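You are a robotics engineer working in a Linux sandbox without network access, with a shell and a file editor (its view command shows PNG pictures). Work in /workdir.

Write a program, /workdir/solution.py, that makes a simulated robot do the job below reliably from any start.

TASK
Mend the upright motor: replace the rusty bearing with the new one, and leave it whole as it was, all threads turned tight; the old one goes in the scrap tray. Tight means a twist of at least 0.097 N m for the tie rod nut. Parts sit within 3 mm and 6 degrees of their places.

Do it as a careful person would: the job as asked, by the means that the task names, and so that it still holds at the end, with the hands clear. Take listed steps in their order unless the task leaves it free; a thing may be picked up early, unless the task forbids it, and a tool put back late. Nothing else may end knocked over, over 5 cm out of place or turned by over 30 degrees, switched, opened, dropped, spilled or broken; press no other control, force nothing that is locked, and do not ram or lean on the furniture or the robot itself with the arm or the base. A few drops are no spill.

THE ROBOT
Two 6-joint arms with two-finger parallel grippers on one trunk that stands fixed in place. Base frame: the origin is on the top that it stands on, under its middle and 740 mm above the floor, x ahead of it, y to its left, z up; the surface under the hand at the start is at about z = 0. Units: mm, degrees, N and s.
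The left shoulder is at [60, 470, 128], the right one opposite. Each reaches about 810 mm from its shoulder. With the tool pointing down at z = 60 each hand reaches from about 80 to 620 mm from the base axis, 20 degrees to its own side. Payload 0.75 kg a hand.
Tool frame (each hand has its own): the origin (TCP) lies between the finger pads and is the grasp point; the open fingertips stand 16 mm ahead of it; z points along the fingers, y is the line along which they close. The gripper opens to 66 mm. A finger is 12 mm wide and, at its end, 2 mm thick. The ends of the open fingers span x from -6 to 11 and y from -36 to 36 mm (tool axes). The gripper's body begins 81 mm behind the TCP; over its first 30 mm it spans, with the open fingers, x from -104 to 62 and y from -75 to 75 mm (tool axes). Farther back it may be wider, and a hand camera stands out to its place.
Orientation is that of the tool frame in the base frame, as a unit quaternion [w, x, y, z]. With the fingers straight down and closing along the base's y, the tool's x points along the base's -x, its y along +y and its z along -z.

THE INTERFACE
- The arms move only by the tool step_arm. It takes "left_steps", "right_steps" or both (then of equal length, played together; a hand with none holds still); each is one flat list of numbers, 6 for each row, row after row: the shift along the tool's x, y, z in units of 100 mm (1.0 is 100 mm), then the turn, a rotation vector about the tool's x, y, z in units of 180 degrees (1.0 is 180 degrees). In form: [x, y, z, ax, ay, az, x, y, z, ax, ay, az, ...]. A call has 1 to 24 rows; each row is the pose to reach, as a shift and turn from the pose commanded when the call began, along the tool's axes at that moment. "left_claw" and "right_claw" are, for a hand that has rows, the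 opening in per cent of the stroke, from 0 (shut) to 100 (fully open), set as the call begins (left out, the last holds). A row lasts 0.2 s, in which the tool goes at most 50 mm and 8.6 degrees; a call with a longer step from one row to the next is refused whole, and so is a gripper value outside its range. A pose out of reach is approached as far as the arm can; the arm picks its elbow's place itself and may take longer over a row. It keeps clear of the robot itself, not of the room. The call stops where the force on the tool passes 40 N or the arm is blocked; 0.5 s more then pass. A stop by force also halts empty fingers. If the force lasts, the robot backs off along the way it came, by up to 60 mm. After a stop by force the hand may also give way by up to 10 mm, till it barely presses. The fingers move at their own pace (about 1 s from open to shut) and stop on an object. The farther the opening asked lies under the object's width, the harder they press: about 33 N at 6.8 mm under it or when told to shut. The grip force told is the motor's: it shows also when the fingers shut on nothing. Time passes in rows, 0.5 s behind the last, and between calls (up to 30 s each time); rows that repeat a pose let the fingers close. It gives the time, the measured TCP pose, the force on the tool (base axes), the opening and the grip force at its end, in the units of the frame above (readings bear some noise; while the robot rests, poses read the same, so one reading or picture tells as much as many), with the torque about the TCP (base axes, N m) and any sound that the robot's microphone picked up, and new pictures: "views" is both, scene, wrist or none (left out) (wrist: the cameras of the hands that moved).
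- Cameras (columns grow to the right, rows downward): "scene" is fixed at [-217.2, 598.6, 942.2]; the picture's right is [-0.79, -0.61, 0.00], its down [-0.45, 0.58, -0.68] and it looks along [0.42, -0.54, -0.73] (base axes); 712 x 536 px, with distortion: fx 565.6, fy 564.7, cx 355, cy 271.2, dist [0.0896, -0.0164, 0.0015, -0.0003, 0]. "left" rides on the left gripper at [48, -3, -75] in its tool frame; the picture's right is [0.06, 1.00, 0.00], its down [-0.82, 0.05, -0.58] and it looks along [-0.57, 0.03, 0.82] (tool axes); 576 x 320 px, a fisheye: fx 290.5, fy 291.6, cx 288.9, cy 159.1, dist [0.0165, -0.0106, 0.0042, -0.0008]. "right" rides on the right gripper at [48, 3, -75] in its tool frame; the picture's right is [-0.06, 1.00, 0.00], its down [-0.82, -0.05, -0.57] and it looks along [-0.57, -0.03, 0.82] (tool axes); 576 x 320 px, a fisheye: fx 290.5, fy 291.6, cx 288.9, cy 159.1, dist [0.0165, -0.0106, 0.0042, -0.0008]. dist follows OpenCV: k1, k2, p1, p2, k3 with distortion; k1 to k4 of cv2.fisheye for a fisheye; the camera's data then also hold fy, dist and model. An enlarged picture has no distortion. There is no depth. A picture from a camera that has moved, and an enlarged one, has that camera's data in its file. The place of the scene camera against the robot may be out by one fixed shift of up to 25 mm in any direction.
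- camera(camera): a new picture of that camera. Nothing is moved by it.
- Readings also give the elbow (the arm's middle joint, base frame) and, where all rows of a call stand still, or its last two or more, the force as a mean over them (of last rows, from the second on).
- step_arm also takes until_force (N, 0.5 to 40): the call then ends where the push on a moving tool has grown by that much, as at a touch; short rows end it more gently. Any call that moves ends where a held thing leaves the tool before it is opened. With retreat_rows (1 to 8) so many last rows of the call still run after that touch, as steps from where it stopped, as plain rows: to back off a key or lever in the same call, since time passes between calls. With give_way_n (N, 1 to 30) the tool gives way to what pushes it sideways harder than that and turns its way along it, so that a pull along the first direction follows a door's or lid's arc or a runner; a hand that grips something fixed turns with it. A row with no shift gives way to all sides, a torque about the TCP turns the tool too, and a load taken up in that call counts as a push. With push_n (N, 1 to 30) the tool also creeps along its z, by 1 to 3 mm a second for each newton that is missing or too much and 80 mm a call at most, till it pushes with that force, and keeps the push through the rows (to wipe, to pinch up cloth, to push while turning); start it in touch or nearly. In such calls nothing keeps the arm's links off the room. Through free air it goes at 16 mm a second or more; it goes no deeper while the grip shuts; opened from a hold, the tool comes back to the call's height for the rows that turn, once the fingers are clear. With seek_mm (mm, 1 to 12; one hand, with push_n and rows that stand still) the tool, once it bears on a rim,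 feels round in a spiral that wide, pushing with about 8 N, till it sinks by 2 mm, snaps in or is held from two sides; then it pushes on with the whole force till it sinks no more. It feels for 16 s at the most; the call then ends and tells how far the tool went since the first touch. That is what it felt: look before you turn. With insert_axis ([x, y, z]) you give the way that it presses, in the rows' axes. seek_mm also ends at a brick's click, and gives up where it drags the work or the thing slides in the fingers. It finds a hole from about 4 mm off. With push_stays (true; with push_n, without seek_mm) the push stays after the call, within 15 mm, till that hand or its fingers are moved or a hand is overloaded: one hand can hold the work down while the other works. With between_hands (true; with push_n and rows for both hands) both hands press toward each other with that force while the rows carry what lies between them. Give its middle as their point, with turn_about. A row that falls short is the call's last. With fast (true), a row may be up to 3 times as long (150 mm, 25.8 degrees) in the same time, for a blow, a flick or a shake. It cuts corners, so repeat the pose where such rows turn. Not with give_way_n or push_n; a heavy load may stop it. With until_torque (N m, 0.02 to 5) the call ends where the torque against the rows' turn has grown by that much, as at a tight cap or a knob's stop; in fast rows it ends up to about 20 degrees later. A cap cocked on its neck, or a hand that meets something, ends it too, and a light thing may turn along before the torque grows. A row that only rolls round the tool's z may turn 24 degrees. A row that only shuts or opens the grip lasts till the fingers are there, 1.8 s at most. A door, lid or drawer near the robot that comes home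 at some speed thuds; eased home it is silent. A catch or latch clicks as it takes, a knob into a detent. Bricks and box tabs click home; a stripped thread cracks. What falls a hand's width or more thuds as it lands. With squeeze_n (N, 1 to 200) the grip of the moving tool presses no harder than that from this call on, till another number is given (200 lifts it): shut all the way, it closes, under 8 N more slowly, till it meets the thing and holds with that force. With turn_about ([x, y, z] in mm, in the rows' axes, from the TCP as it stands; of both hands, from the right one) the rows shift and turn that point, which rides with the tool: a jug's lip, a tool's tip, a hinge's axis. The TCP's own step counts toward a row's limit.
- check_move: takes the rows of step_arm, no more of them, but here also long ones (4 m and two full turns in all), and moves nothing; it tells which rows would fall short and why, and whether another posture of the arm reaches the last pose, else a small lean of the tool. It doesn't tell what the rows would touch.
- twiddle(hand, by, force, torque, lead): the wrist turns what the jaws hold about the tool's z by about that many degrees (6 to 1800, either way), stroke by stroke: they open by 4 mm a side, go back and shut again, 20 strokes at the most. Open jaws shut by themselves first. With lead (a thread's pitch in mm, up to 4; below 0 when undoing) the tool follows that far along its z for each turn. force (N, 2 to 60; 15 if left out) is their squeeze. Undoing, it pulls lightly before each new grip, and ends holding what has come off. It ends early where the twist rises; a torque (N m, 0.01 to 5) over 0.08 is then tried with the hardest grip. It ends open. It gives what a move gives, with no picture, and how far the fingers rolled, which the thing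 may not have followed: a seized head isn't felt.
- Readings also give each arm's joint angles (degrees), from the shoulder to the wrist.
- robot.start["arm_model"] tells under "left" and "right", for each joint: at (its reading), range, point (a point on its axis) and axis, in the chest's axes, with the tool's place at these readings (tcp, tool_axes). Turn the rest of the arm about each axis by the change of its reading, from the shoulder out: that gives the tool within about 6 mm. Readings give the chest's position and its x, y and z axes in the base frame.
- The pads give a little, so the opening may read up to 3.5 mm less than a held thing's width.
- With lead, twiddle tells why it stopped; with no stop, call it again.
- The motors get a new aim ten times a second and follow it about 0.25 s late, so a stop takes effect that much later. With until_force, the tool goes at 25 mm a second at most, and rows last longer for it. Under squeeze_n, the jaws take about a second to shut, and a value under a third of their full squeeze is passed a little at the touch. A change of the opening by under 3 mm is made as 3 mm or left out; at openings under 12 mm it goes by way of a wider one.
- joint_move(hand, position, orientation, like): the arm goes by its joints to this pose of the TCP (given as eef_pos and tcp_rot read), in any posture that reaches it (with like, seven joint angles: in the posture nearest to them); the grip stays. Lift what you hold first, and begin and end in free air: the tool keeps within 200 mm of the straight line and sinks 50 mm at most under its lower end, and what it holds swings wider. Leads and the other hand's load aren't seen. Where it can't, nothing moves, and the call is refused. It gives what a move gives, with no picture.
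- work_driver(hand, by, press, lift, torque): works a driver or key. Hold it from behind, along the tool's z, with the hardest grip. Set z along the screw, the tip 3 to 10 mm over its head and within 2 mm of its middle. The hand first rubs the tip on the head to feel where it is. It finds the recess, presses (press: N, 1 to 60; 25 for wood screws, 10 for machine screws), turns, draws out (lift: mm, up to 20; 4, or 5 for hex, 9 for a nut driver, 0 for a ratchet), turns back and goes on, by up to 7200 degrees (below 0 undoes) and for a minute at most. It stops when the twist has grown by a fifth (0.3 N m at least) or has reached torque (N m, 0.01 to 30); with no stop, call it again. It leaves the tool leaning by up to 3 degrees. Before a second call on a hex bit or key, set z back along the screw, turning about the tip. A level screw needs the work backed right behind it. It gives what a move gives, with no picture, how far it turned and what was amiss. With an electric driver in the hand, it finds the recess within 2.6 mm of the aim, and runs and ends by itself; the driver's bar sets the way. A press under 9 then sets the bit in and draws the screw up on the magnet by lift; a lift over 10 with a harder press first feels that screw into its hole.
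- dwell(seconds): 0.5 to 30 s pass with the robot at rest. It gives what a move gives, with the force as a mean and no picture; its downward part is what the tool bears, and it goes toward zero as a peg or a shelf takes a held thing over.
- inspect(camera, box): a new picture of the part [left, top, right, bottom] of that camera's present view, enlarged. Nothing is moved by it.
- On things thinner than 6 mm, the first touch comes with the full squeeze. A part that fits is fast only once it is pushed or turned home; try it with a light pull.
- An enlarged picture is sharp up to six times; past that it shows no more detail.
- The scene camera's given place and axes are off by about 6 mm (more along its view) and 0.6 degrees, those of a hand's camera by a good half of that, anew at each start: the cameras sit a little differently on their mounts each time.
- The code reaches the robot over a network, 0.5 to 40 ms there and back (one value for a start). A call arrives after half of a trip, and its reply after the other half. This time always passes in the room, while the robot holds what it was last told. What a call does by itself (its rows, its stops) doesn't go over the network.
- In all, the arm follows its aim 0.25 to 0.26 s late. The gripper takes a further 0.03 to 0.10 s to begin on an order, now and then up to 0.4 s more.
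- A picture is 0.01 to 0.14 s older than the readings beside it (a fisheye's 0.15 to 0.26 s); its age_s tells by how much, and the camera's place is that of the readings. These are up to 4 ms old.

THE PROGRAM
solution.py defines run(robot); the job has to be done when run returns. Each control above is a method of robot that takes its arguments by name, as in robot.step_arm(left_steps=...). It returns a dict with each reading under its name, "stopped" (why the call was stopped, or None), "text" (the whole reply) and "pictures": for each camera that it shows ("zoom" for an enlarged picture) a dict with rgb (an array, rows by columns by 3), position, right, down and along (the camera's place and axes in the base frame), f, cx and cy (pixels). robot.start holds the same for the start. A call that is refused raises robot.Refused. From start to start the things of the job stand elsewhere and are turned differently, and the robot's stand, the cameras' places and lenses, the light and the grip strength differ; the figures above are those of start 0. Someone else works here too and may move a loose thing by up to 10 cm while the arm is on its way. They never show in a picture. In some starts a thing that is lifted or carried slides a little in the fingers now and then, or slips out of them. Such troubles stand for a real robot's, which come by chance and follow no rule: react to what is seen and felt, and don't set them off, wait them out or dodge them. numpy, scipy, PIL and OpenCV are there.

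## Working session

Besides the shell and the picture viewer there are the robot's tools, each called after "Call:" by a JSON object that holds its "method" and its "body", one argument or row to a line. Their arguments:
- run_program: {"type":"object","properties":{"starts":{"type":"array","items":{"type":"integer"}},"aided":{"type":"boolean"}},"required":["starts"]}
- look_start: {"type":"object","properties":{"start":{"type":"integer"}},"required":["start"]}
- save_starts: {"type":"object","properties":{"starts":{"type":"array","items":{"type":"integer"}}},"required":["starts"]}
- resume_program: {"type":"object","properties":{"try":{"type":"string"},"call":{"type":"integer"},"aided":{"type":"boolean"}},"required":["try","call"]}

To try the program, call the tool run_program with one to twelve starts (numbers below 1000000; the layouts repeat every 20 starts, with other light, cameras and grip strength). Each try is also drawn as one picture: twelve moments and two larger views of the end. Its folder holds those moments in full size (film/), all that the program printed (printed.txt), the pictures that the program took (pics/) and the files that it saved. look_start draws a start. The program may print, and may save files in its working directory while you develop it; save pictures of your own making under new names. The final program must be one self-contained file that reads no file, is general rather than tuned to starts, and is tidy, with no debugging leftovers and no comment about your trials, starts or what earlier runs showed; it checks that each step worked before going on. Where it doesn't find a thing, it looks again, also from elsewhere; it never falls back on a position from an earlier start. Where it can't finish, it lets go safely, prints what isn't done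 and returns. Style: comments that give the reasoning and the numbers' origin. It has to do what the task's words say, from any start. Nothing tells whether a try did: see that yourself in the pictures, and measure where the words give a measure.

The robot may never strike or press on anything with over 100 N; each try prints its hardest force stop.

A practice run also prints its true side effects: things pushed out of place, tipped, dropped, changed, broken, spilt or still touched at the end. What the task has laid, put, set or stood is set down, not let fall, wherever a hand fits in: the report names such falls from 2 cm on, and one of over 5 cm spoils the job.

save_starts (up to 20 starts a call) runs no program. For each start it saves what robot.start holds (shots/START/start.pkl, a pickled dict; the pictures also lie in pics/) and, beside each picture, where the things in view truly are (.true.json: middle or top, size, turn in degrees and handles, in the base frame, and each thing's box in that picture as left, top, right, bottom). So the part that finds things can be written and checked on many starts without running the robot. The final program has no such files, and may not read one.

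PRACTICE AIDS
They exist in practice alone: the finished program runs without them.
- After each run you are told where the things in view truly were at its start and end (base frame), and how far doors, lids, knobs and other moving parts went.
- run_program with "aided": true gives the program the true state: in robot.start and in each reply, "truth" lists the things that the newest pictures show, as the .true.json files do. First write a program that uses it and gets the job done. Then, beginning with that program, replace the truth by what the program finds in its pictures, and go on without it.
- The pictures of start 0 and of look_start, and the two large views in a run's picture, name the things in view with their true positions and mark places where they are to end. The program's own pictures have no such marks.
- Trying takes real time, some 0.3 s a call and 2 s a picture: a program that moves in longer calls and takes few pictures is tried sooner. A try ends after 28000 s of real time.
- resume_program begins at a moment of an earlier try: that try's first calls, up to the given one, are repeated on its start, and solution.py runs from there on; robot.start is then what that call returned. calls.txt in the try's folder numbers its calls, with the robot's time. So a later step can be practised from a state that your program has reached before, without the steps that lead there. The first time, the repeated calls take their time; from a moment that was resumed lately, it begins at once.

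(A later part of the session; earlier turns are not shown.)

View /workdir/pics/m0.png

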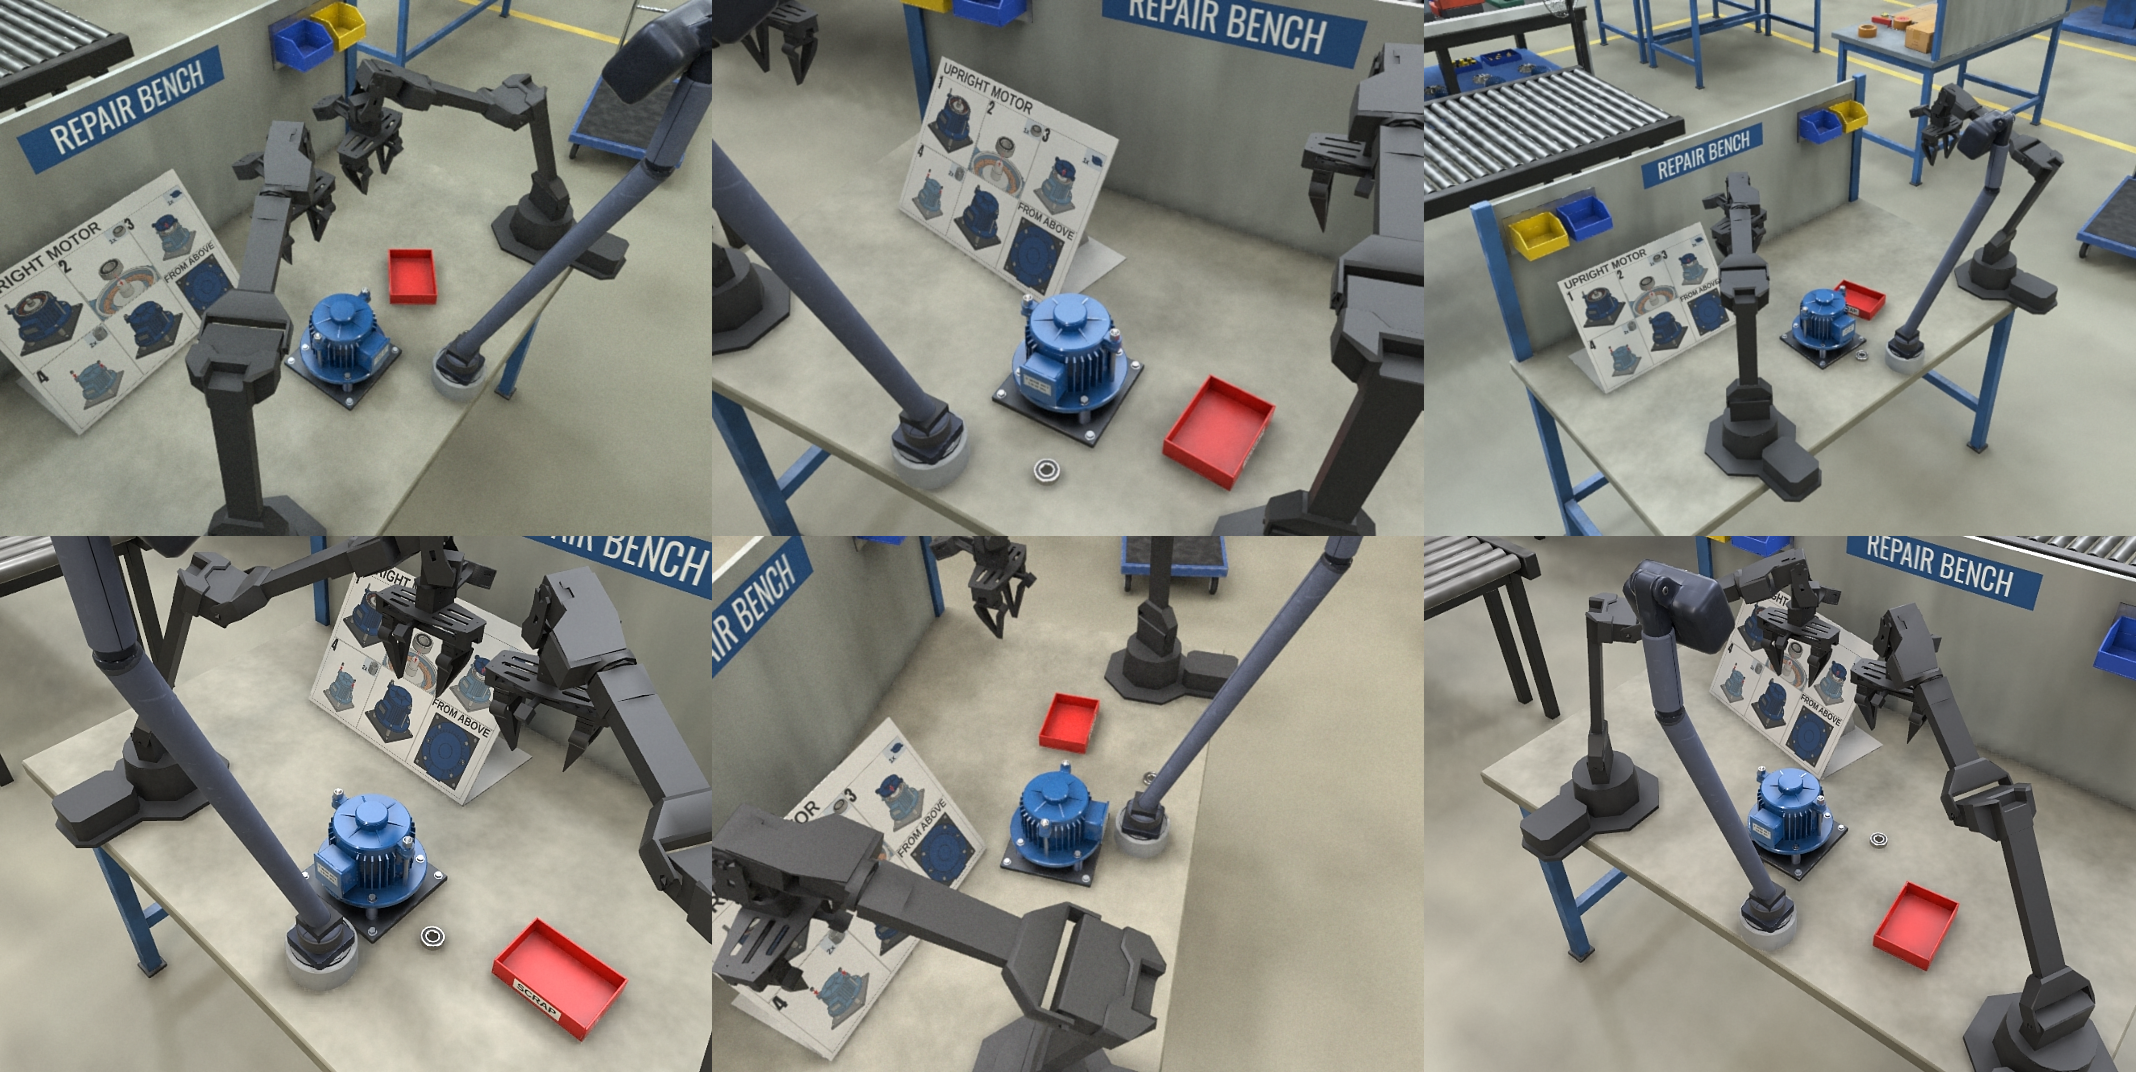

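View /workdir/pics/m6.png

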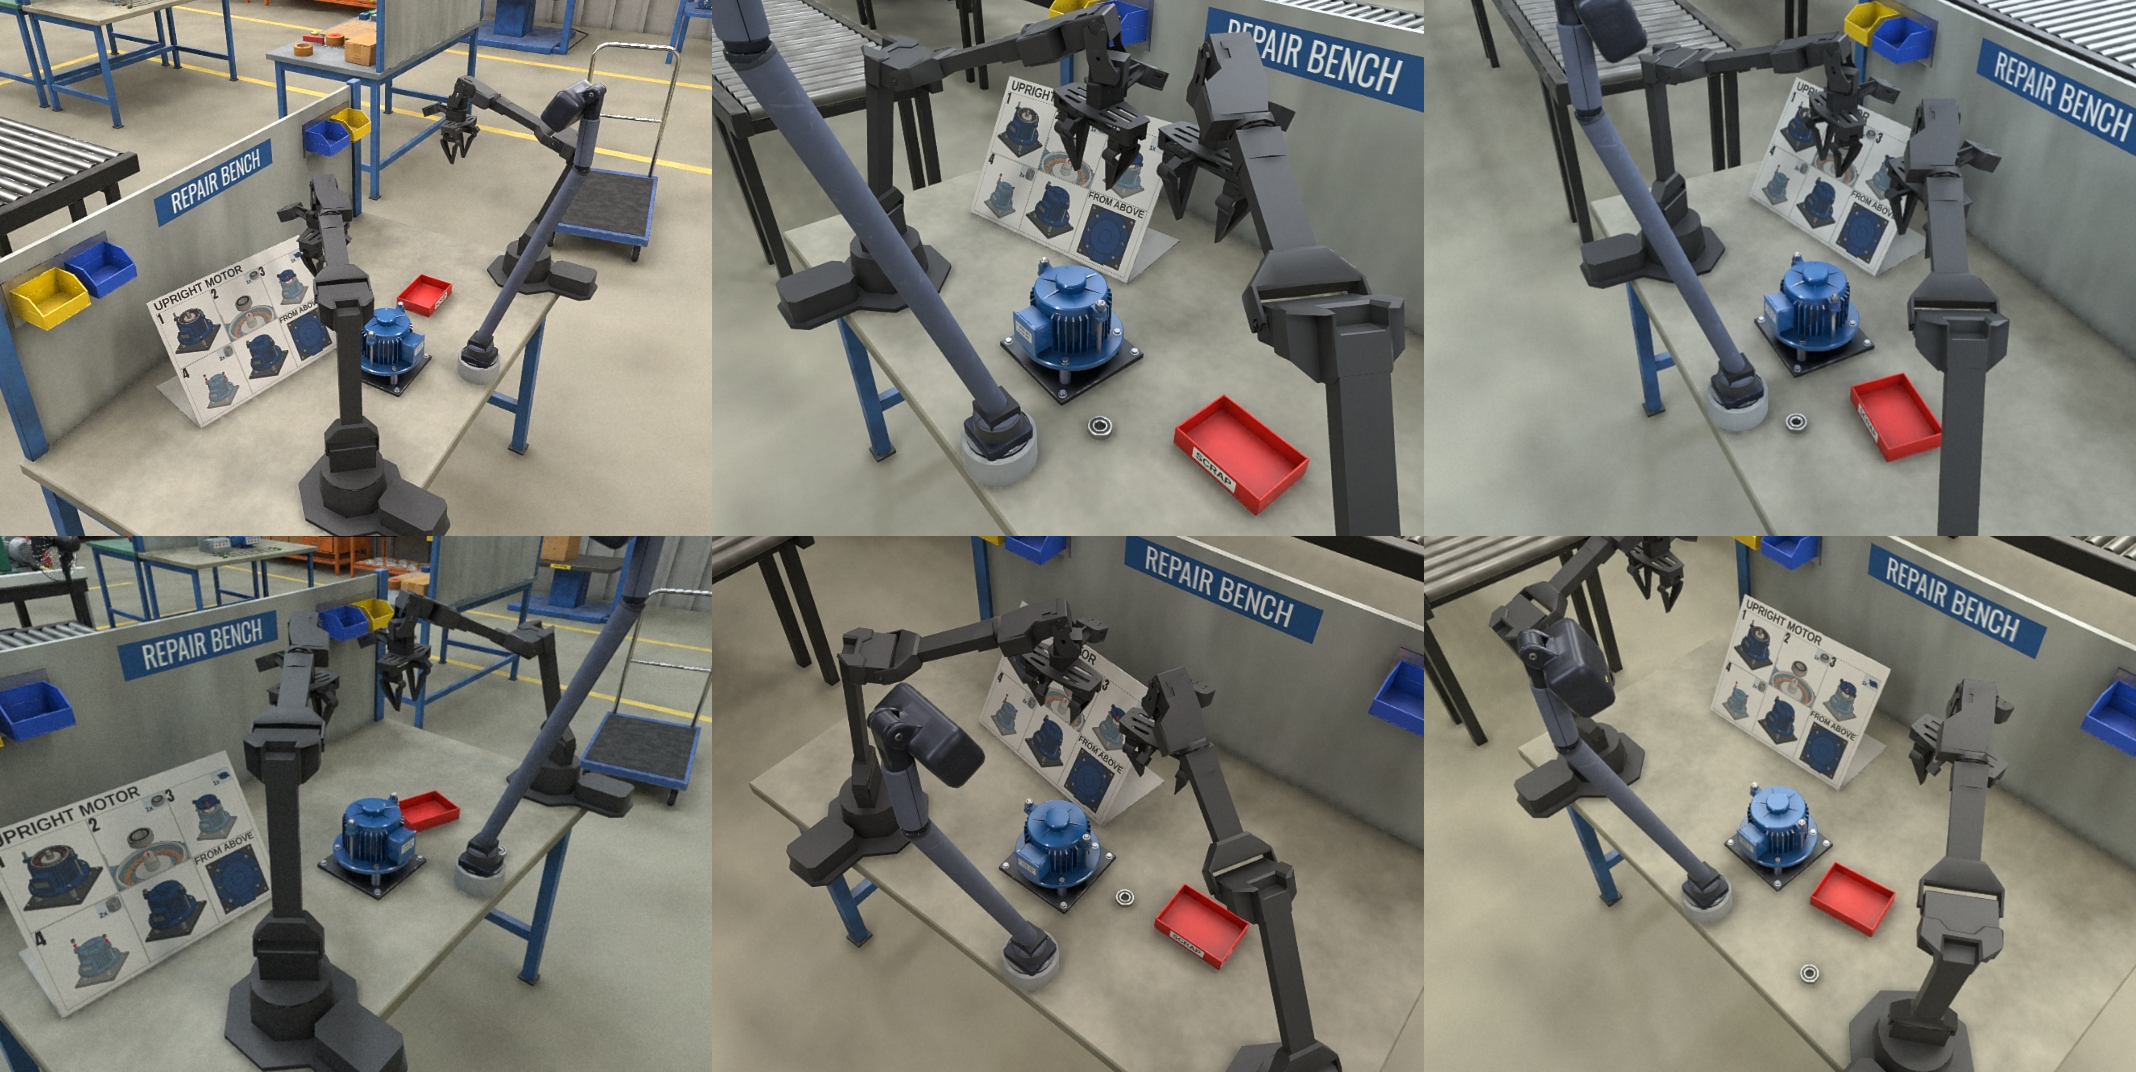

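View /workdir/pics/m12.png

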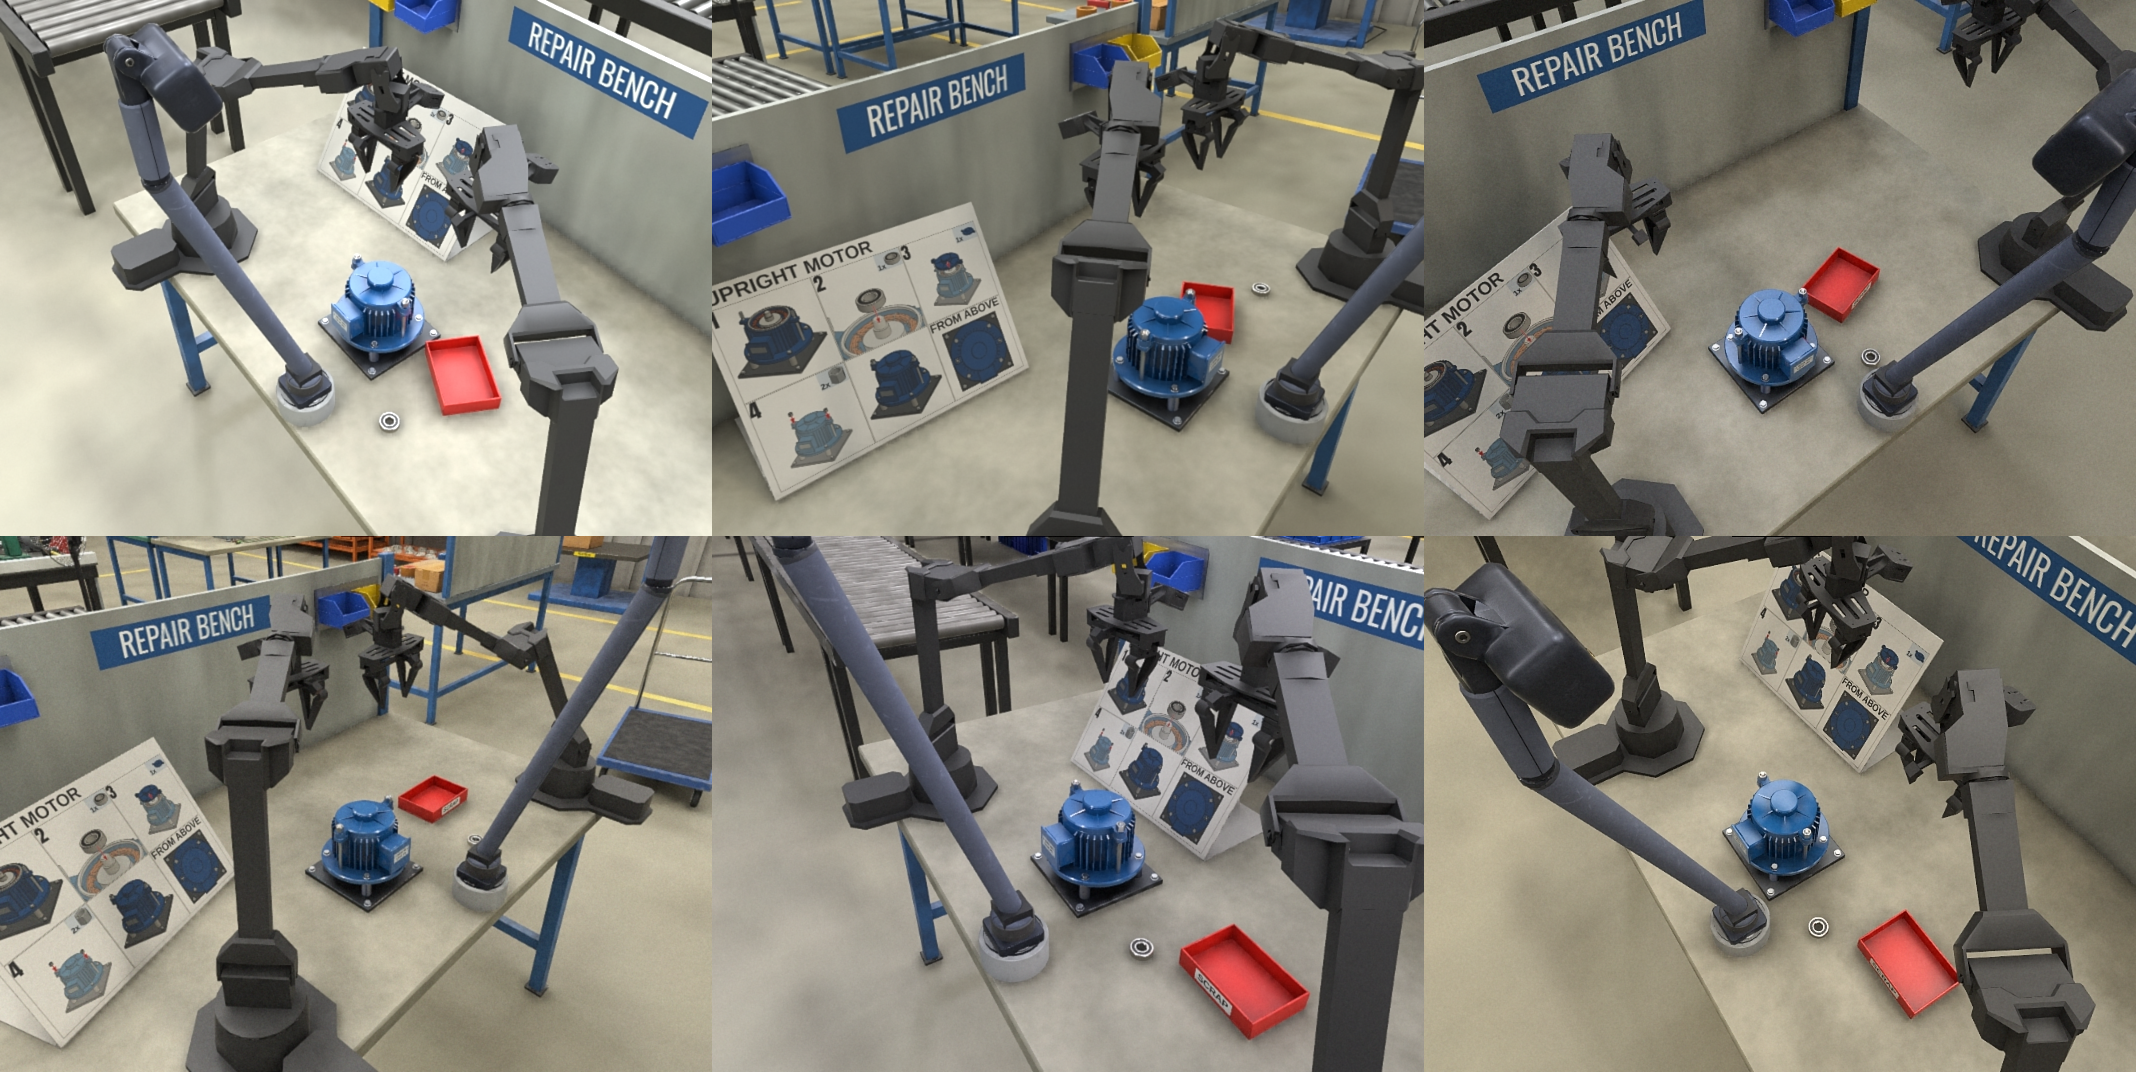

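```bash
cd /workdir; cat > solution.py <<'E'
def run(robot):
    r=robot.inspect(camera="scene", box=[180,50,420,310]); print(r['text']); print({k:v for k,v in r['pictures']['zoom'].items() if k!='rgb'}, r['pictures']['zoom']['rgb'].shape)
    robot.inspect(camera="scene", box=[210,70,330,170])
    robot.inspect(camera="scene", box=[250,110,370,210])
    robot.inspect(camera="scene", box=[295,120,415,220])
    robot.inspect(camera="scene", box=[180,150,300,250])
    robot.inspect(camera="scene", box=[295,280,420,380])
    robot.inspect(camera="scene", box=[270,280,440,450])
    robot.inspect(camera="scene", box=[290,440,380,500])
    r=robot.inspect(camera="right", box=[200,20,400,140]); print({k:v for k,v in r['pictures']['zoom'].items() if k!='rgb'}, r['pictures']['zoom']['rgb'].shape)
    print(dir(robot))
E
```

```text
(no output)
```

Call:
{"method": "run_program", "body": {
  "starts": [1]
}}

```text
start 1: the program ran to its end; ended at 0 s after 9 calls; force stops 0; side effects: none; picture: runs/003_start1/film.png
truly, at the start (base frame, mm): ribbed end shield middle [200.0, -100.0, 139.0], turned -90.0 degrees; new bearing middle [52.0, -149.0, 6.0], turned -102.0 degrees; tie rod nut middle [200.0, -32.0, 142.0], turned -90.0 degrees; tie rod nut middle [200.0, -168.0, 142.0], turned -90.0 degrees; scrap tray top [222.0, -324.0, 4.0], turned -5.0 degrees; scrap tray middle [222.0, -324.0, 16.0], turned -5.0 degrees; leaflet middle [460.0, 180.0, 133.0], turned -104.0 degrees
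truly, at the end (base frame, mm): ribbed end shield middle [200.0, -100.0, 139.0], turned -90.0 degrees; new bearing middle [52.0, -149.0, 6.0], turned -102.0 degrees; tie rod nut middle [200.0, -32.0, 142.0], turned -90.0 degrees; tie rod nut middle [200.0, -168.0, 142.0], turned -90.0 degrees; scrap tray top [222.0, -324.0, 4.0], turned -5.0 degrees; scrap tray middle [222.0, -324.0, 16.0], turned -5.0 degrees; leaflet middle [460.0, 180.0, 133.0], turned -104.0 degrees
2.08 times; it has an f, cx and cy of its own
{'position': array([-409.4, -457.1,  832.2]), 'right': array([ 0.5001, -0.866 ,  0.    ]), 'down': array([-0.5693, -0.3288, -0.7535]), 'along': array([ 0.6525,  0.3768, -0.6574]), 'f': 1484.4, 'cx': 469.4, 'cy': 458.0, 'age_s': 0.064} (539, 712, 3)
{'position': array([ 316.3, -396.5,  379.9]), 'right': array([ 0.0584,  0.9983, -0.0051]), 'down': array([ 0.8255, -0.0455,  0.5626]), 'along': array([ 0.5615, -0.037 , -0.8267]), 'f': 740.9, 'cx': 253.1, 'cy': 513.4, 'age_s': 0.186} (576, 576, 3)
['Refused', '__class__', '__delattr__', '__dict__', '__dir__', '__doc__', '__eq__', '__firstlineno__', '__format__', '__ge__', '__getattr__', '__getattribute__', '__getstate__', '__gt__', '__hash__', '__init__', '__init_subclass__', '__le__', '__lt__', '__module__', '__ne__', '__new__', '__reduce__', '__reduce_ex__', '__repr__', '__setattr__', '__sizeof__', '__static_attributes__', '__str__', '__subclasshook__', '__weakref__', '_answer', '_n', 'start']
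```

```bash
cd /workdir; ls -R runs/003_start1; cat runs/003_start1/calls.txt; python3 - <<'E'
from PIL import Image
import glob
fs=sorted(glob.glob('runs/003_start1/pics/*zoom*.png'))
ims=[Image.open(f) for f in fs]
print([i.size for i in ims])
M=Image.new('RGB',(712*3,712*2))
for i,im in enumerate(ims[:6]): M.paste(im,((i%3)*712,(i//3)*712))
M.save('pics/a.png')
E
```

```text
runs/003_start1:
calls.txt
film
film.png
pics
printed.txt
solution.py

runs/003_start1/film:
00_0s.png
01_0s.png
02_0s.png
03_0s.png
04_0s.png
05_0s.png
06_0s.png
07_0s.png
08_0s.png
09_0s.png
10_0s.png
11_0s.png

runs/003_start1/pics:
000_left.json
000_left.png
000_right.json
000_right.png
000_scene.json
000_scene.png
001_zoom.json
001_zoom.png
002_zoom.json
002_zoom.png
003_zoom.json
003_zoom.png
004_zoom.json
004_zoom.png
005_zoom.json
005_zoom.png
006_zoom.json
006_zoom.png
007_zoom.json
007_zoom.png
008_zoom.json
008_zoom.png
009_zoom.json
009_zoom.png
1 0.0 s inspect
2 0.1 s inspect
3 0.1 s inspect
4 0.2 s inspect
5 0.2 s inspect
6 0.3 s inspect
7 0.3 s inspect
8 0.3 s inspect
9 0.4 s inspect
[(712, 539), (712, 539), (712, 539), (712, 539), (712, 539), (712, 539), (712, 539), (712, 539), (576, 576)]
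```

View /workdir/pics/a.png

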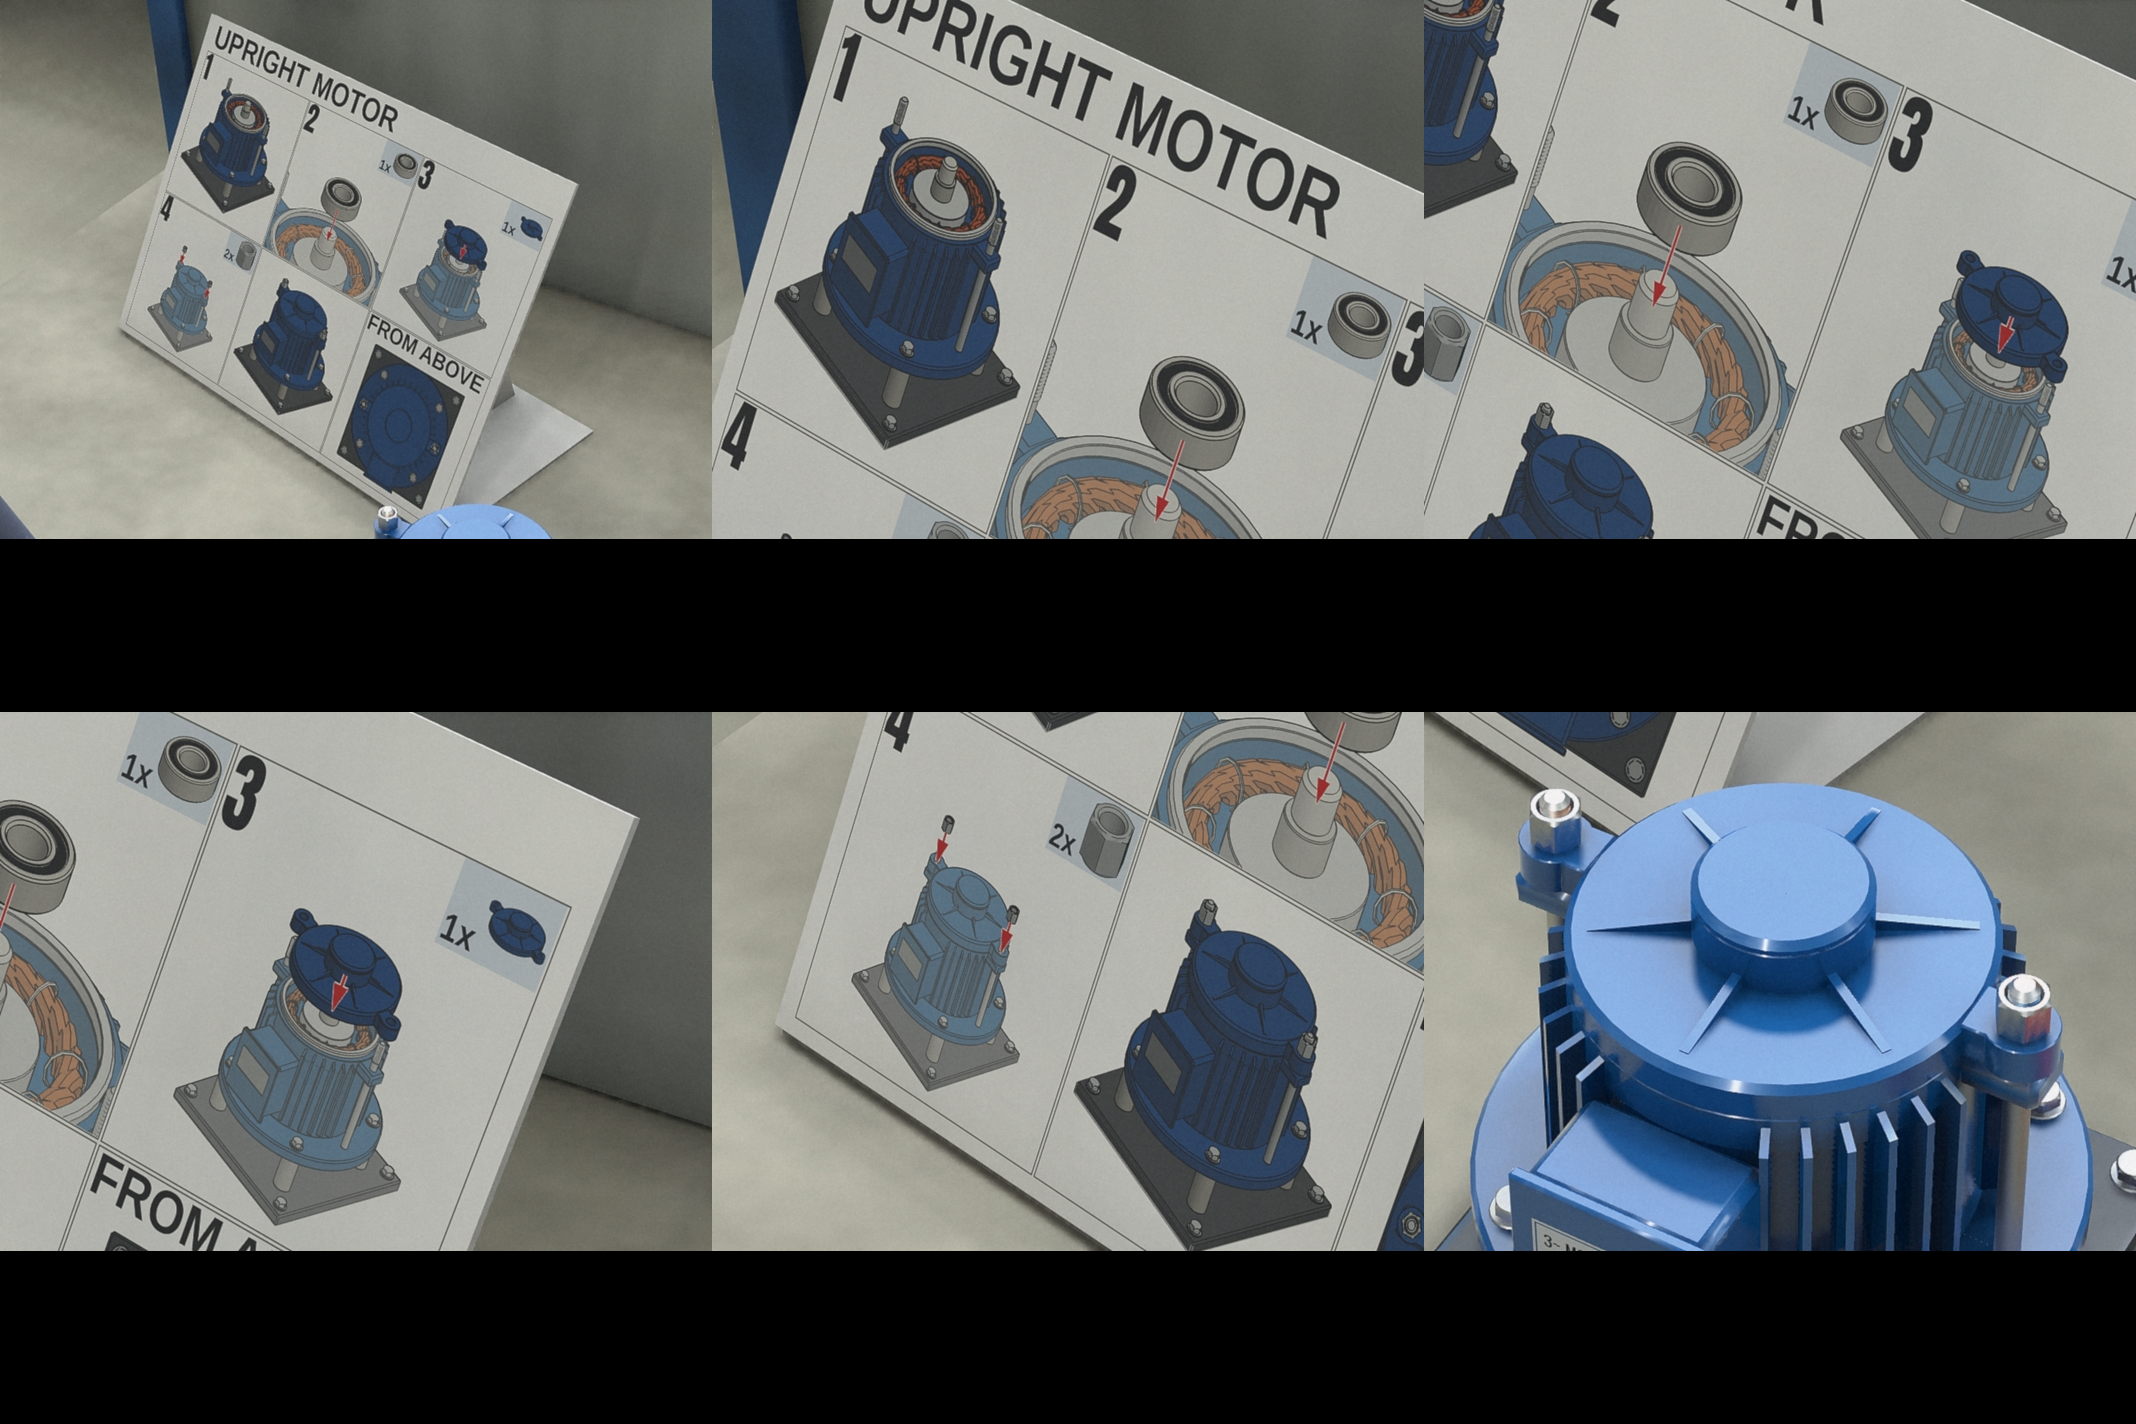

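```bash
mkdir -p /workdir/dev; cd /workdir; cat > dev/base.py <<'E'
import numpy as np, cv2, pickle, os, time
from scipy.spatial.transform import Rotation as Rot
np.set_printoptions(precision=2, suppress=True, linewidth=170)
def qmat(q): return Rot.from_quat([q[1],q[2],q[3],q[0]]).as_matrix()
def rv(v): return Rot.from_rotvec(v,degrees=True).as_matrix()
def logr(R): return Rot.from_matrix(R).as_rotvec(degrees=True)
def down(yaw,pitch=0.):
    # yaw: heading in which the camera looks
    return rv([0,0,yaw])@np.diag([-1.,1,-1])@rv([0,pitch,0])
class Arm:
    def __init__(s,robot,side):
        s.robot=robot; s.side=side; s.take(robot.start); s.cp=s.p.copy(); s.cR=s.R.copy(); s.log=[]
    def take(s,r):
        s.r=r; k=s.side
        s.p=np.array(r[k+'_eef_pos'],float); s.R=qmat(r[k+'_tcp_rot']); s.F=np.array(r[k+'_wrist_force']); s.T=np.array(r[k+'_ft_torque'])
        s.w=r[k+'_width']; s.g=r[k+'_grasp_force']; s.q=np.array(r[k+'_joint angles']); s.t=r['t']
    def go(s,p,R=None,step=40,hold=0,claw=None,**kw):
        R=s.cR if R is None else R; p=np.array(p,float)
        d=s.cR.T@(p-s.cp); a=logr(s.cR.T@R)
        n=int(max(1,np.ceil(np.linalg.norm(d)/step),np.ceil(np.linalg.norm(a)/8)))
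        if n+hold>24:
            f=20/n; s.go(s.cp+(p-s.cp)*f,s.cR@rv(a*f),step); return s.go(p,R,step,hold,claw,**kw)
        rows=[np.r_[d/100,a/180]*min(1,(i+1)/n) for i in range(n+hold)]
        args={s.side+'_steps':[float(x) for x in np.concatenate(rows)]}
        if claw is not None: args[s.side+'_claw']=claw
        r=s.robot.step_arm(**args,**kw); s.take(r); s.cp=p; s.cR=R
        if r['stopped']: print('STOPPED',r['stopped'])
        return r
    def show(s,tag=''):
        print(f'{tag:10s} t={s.t:.1f} p',s.p,'p-cmd',s.p-s.cp,'rot-cmd',logr(s.R@s.cR.T),'F',s.F,'T',s.T,'w',s.w,s.g,'q',s.q)
    def snap(s,tag,box=None):
        r=s.robot.camera(camera=s.side) if box is None else s.robot.inspect(camera=s.side,box=box)
        pic=list(r['pictures'].values())[0]
        s.log.append(dict(tag=tag,pic=pic,p=s.p,R=s.R,q=s.q,w=s.w,cp=s.cp,cR=s.cR,side=s.side,truth=r.get('truth')))
        return pic
    def save(s,name): pickle.dump(s.log,open(name,'wb'))
E
cat > solution.py <<'E'
import sys; sys.path.insert(0,'/workdir/dev')
from base import *
def run(robot):
    print(os.getcwd())
    a=Arm(robot,'left'); a.show('start')
    r=a.go(a.cp); a.show('zero'); print(r['text'])
    a.go(a.cp); a.show('zero')
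    a.snap('open')
    for c in (60,30,0):
        a.go(a.cp,hold=5,claw=c); a.show('claw'); a.snap(f'claw{c}')
    a.go(a.cp,hold=5,claw=100)
    for yaw,p in [(-60,(200,100,260)),(-60,(200,100,200)),(-60,(200,168,180)),(-90,(200,168,180)),(0,(200,168,180)),(0,(200,32,180)),(-90,(200,32,180))]:
        a.go(p,down(yaw)); a.show('move')
        a.go(a.cp); a.show('zero')
        a.snap(f'{yaw} {p}')
    a.snap('z',[128,0,448,320])
    p0=a.cp.copy()
    for ax in range(3):
        for d in [1,2,3,4,5,4,3,2,1,0,-1,-2,-3,0]:
            a.go(p0+np.eye(3)[ax]*d); a.show(f'{ax} {d}')
    a.save('log.pkl')
E
```

```text
(no output)
```

Call:
{"method": "run_program", "body": {
  "starts": [0],
  "aided": true
}}

```text
start 0: the program ran to its end; ended at 58 s after 74 calls; force stops 0; side effects: none; picture: runs/004_start0/film.png
truly, at the start (base frame, mm): ribbed end shield middle [200.0, 100.0, 139.0], turned -90.0 degrees; new bearing middle [27.0, -95.0, 6.0], turned -101.0 degrees; tie rod nut middle [200.0, 168.0, 142.0], turned -90.0 degrees; tie rod nut middle [200.0, 32.0, 142.0], turned -90.0 degrees; scrap tray top [213.0, -157.0, 4.0], turned -52.0 degrees; scrap tray middle [213.0, -157.0, 16.0], turned -52.0 degrees; leaflet middle [567.0, 304.0, 133.0], turned -88.0 degrees
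truly, at the end (base frame, mm): ribbed end shield middle [200.0, 100.0, 139.0], turned -90.0 degrees; new bearing middle [27.0, -95.0, 6.0], turned -101.0 degrees; tie rod nut middle [200.0, 168.0, 142.0], turned -90.0 degrees; tie rod nut middle [200.0, 32.0, 142.0], turned -90.0 degrees; scrap tray top [213.0, -157.0, 4.0], turned -52.0 degrees; scrap tray middle [213.0, -157.0, 16.0], turned -52.0 degrees; leaflet middle [567.0, 304.0, 133.0], turned -88.0 degrees
 66.9  20.5   0.   71.8  -1.3  89.2 -16. ]
2 2        t=49.4 p [242.8  53.  176.5] p-cmd [42.8 21.  -5.5] rot-cmd [ 1.87 -0.73  7.22] F [ 6.7 19.2 -4. ] T [-1.67  0.94  1.08] w 65.9 0.1 q [ 66.9  20.5   0.   71.8  -1.3  89.2 -16. ]
2 3        t=50.1 p [242.7  53.2 176.7] p-cmd [42.7 21.2 -6.3] rot-cmd [ 1.87 -0.73  7.22] F [ 6.9 17.1 -5.1] T [-1.4   0.96  1.02] w 65.9 0.2 q [ 66.9  20.5   0.   71.8  -1.3  89.3 -16. ]
2 4        t=50.8 p [242.1  53.8 177.3] p-cmd [42.1 21.8 -6.7] rot-cmd [ 2.03 -0.73  7.06] F [ 5.5 21.4 -8.2] T [-1.07  0.88  1.01] w 65.9 0.0 q [ 66.9  20.5   0.   71.7  -1.3  89.6 -16. ]
2 5        t=51.5 p [241.8  54.2 177.7] p-cmd [41.8 22.2 -7.3] rot-cmd [ 2.35 -0.57  7.06] F [ 5.5 21.5 -8.7] T [-0.98  0.91  1.03] w 65.9 0.0 q [ 66.9  20.5   0.   71.6  -1.3  89.8 -16. ]
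2 4        t=52.2 p [241.7  54.1 177.8] p-cmd [41.7 22.1 -6.2] rot-cmd [ 2.35 -0.57  7.06] F [ 6.3 20.3 -6.7] T [-1.01  1.13  1.09] w 65.9 0.0 q [ 67.   20.5   0.   71.6  -1.3  89.9 -15.9]
2 3        t=53.0 p [242.   54.1 177.9] p-cmd [42.  22.1 -5.1] rot-cmd [ 2.35 -0.57  7.06] F [ 6.2 19.2 -5. ] T [-1.03  1.15  1.04] w 65.9 0.1 q [ 67.   20.5   0.   71.6  -1.3  89.8 -15.9]
2 2        t=53.7 p [242.2  53.8 177.9] p-cmd [42.2 21.8 -4.1] rot-cmd [ 2.11 -0.65  7.06] F [ 7.  17.7 -4.2] T [-1.11  1.21  1.12] w 65.9 0.1 q [ 67.   20.5   0.   71.6  -1.3  89.8 -15.9]
2 1        t=54.4 p [242.4  53.1 177.7] p-cmd [42.4 21.1 -3.3] rot-cmd [ 1.95 -0.81  7.06] F [ 9.8 14.4 -1.6] T [-1.3   1.18  1.13] w 65.9 0.1 q [ 67.   20.5   0.   71.6  -1.3  89.5 -15.9]
2 0        t=55.1 p [242.6  52.8 177.6] p-cmd [42.6 20.8 -2.4] rot-cmd [ 1.87 -0.73  7.06] F [ 8.8 14.6 -2. ] T [-1.29  1.17  1.17] w 65.9 0.1 q [ 67.   20.5   0.   71.6  -1.4  89.4 -15.9]
2 -1       t=55.8 p [243.   52.6 177.5] p-cmd [43.  20.6 -1.5] rot-cmd [ 1.78 -0.81  7.06] F [ 9.1 14.7 -1.2] T [-1.36  1.22  1.12] w 65.9 0.1 q [ 66.9  20.5   0.   71.6  -1.4  89.3 -15.9]
2 -2       t=56.5 p [243.1  51.5 177.1] p-cmd [43.1 19.5 -0.9] rot-cmd [ 1.46 -0.97  7.22] F [11.  11.7  1.1] T [-1.49  1.21  1.08] w 65.9 0.0 q [ 66.9  20.5   0.   71.7  -1.4  89.  -15.9]
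2 -3       t=57.2 p [243.4  51.2 176.9] p-cmd [43.4 19.2 -0.1] rot-cmd [ 1.38 -0.89  7.22] F [10.4 10.   0.5] T [-1.6   1.15  1.09] w 65.9 0.1 q [ 66.9  20.5   0.   71.7  -1.4  88.8 -15.9]
2 0        t=57.9 p [243.4  51.2 176.9] p-cmd [43.4 19.2 -3.1] rot-cmd [ 1.38 -0.89  7.22] F [ 9.3 13.8 -1.4] T [-1.88  0.98  1.1 ] w 65.9 0.1 q [ 66.9  20.5   0.   71.7  -1.4  88.8 -15.9]
```

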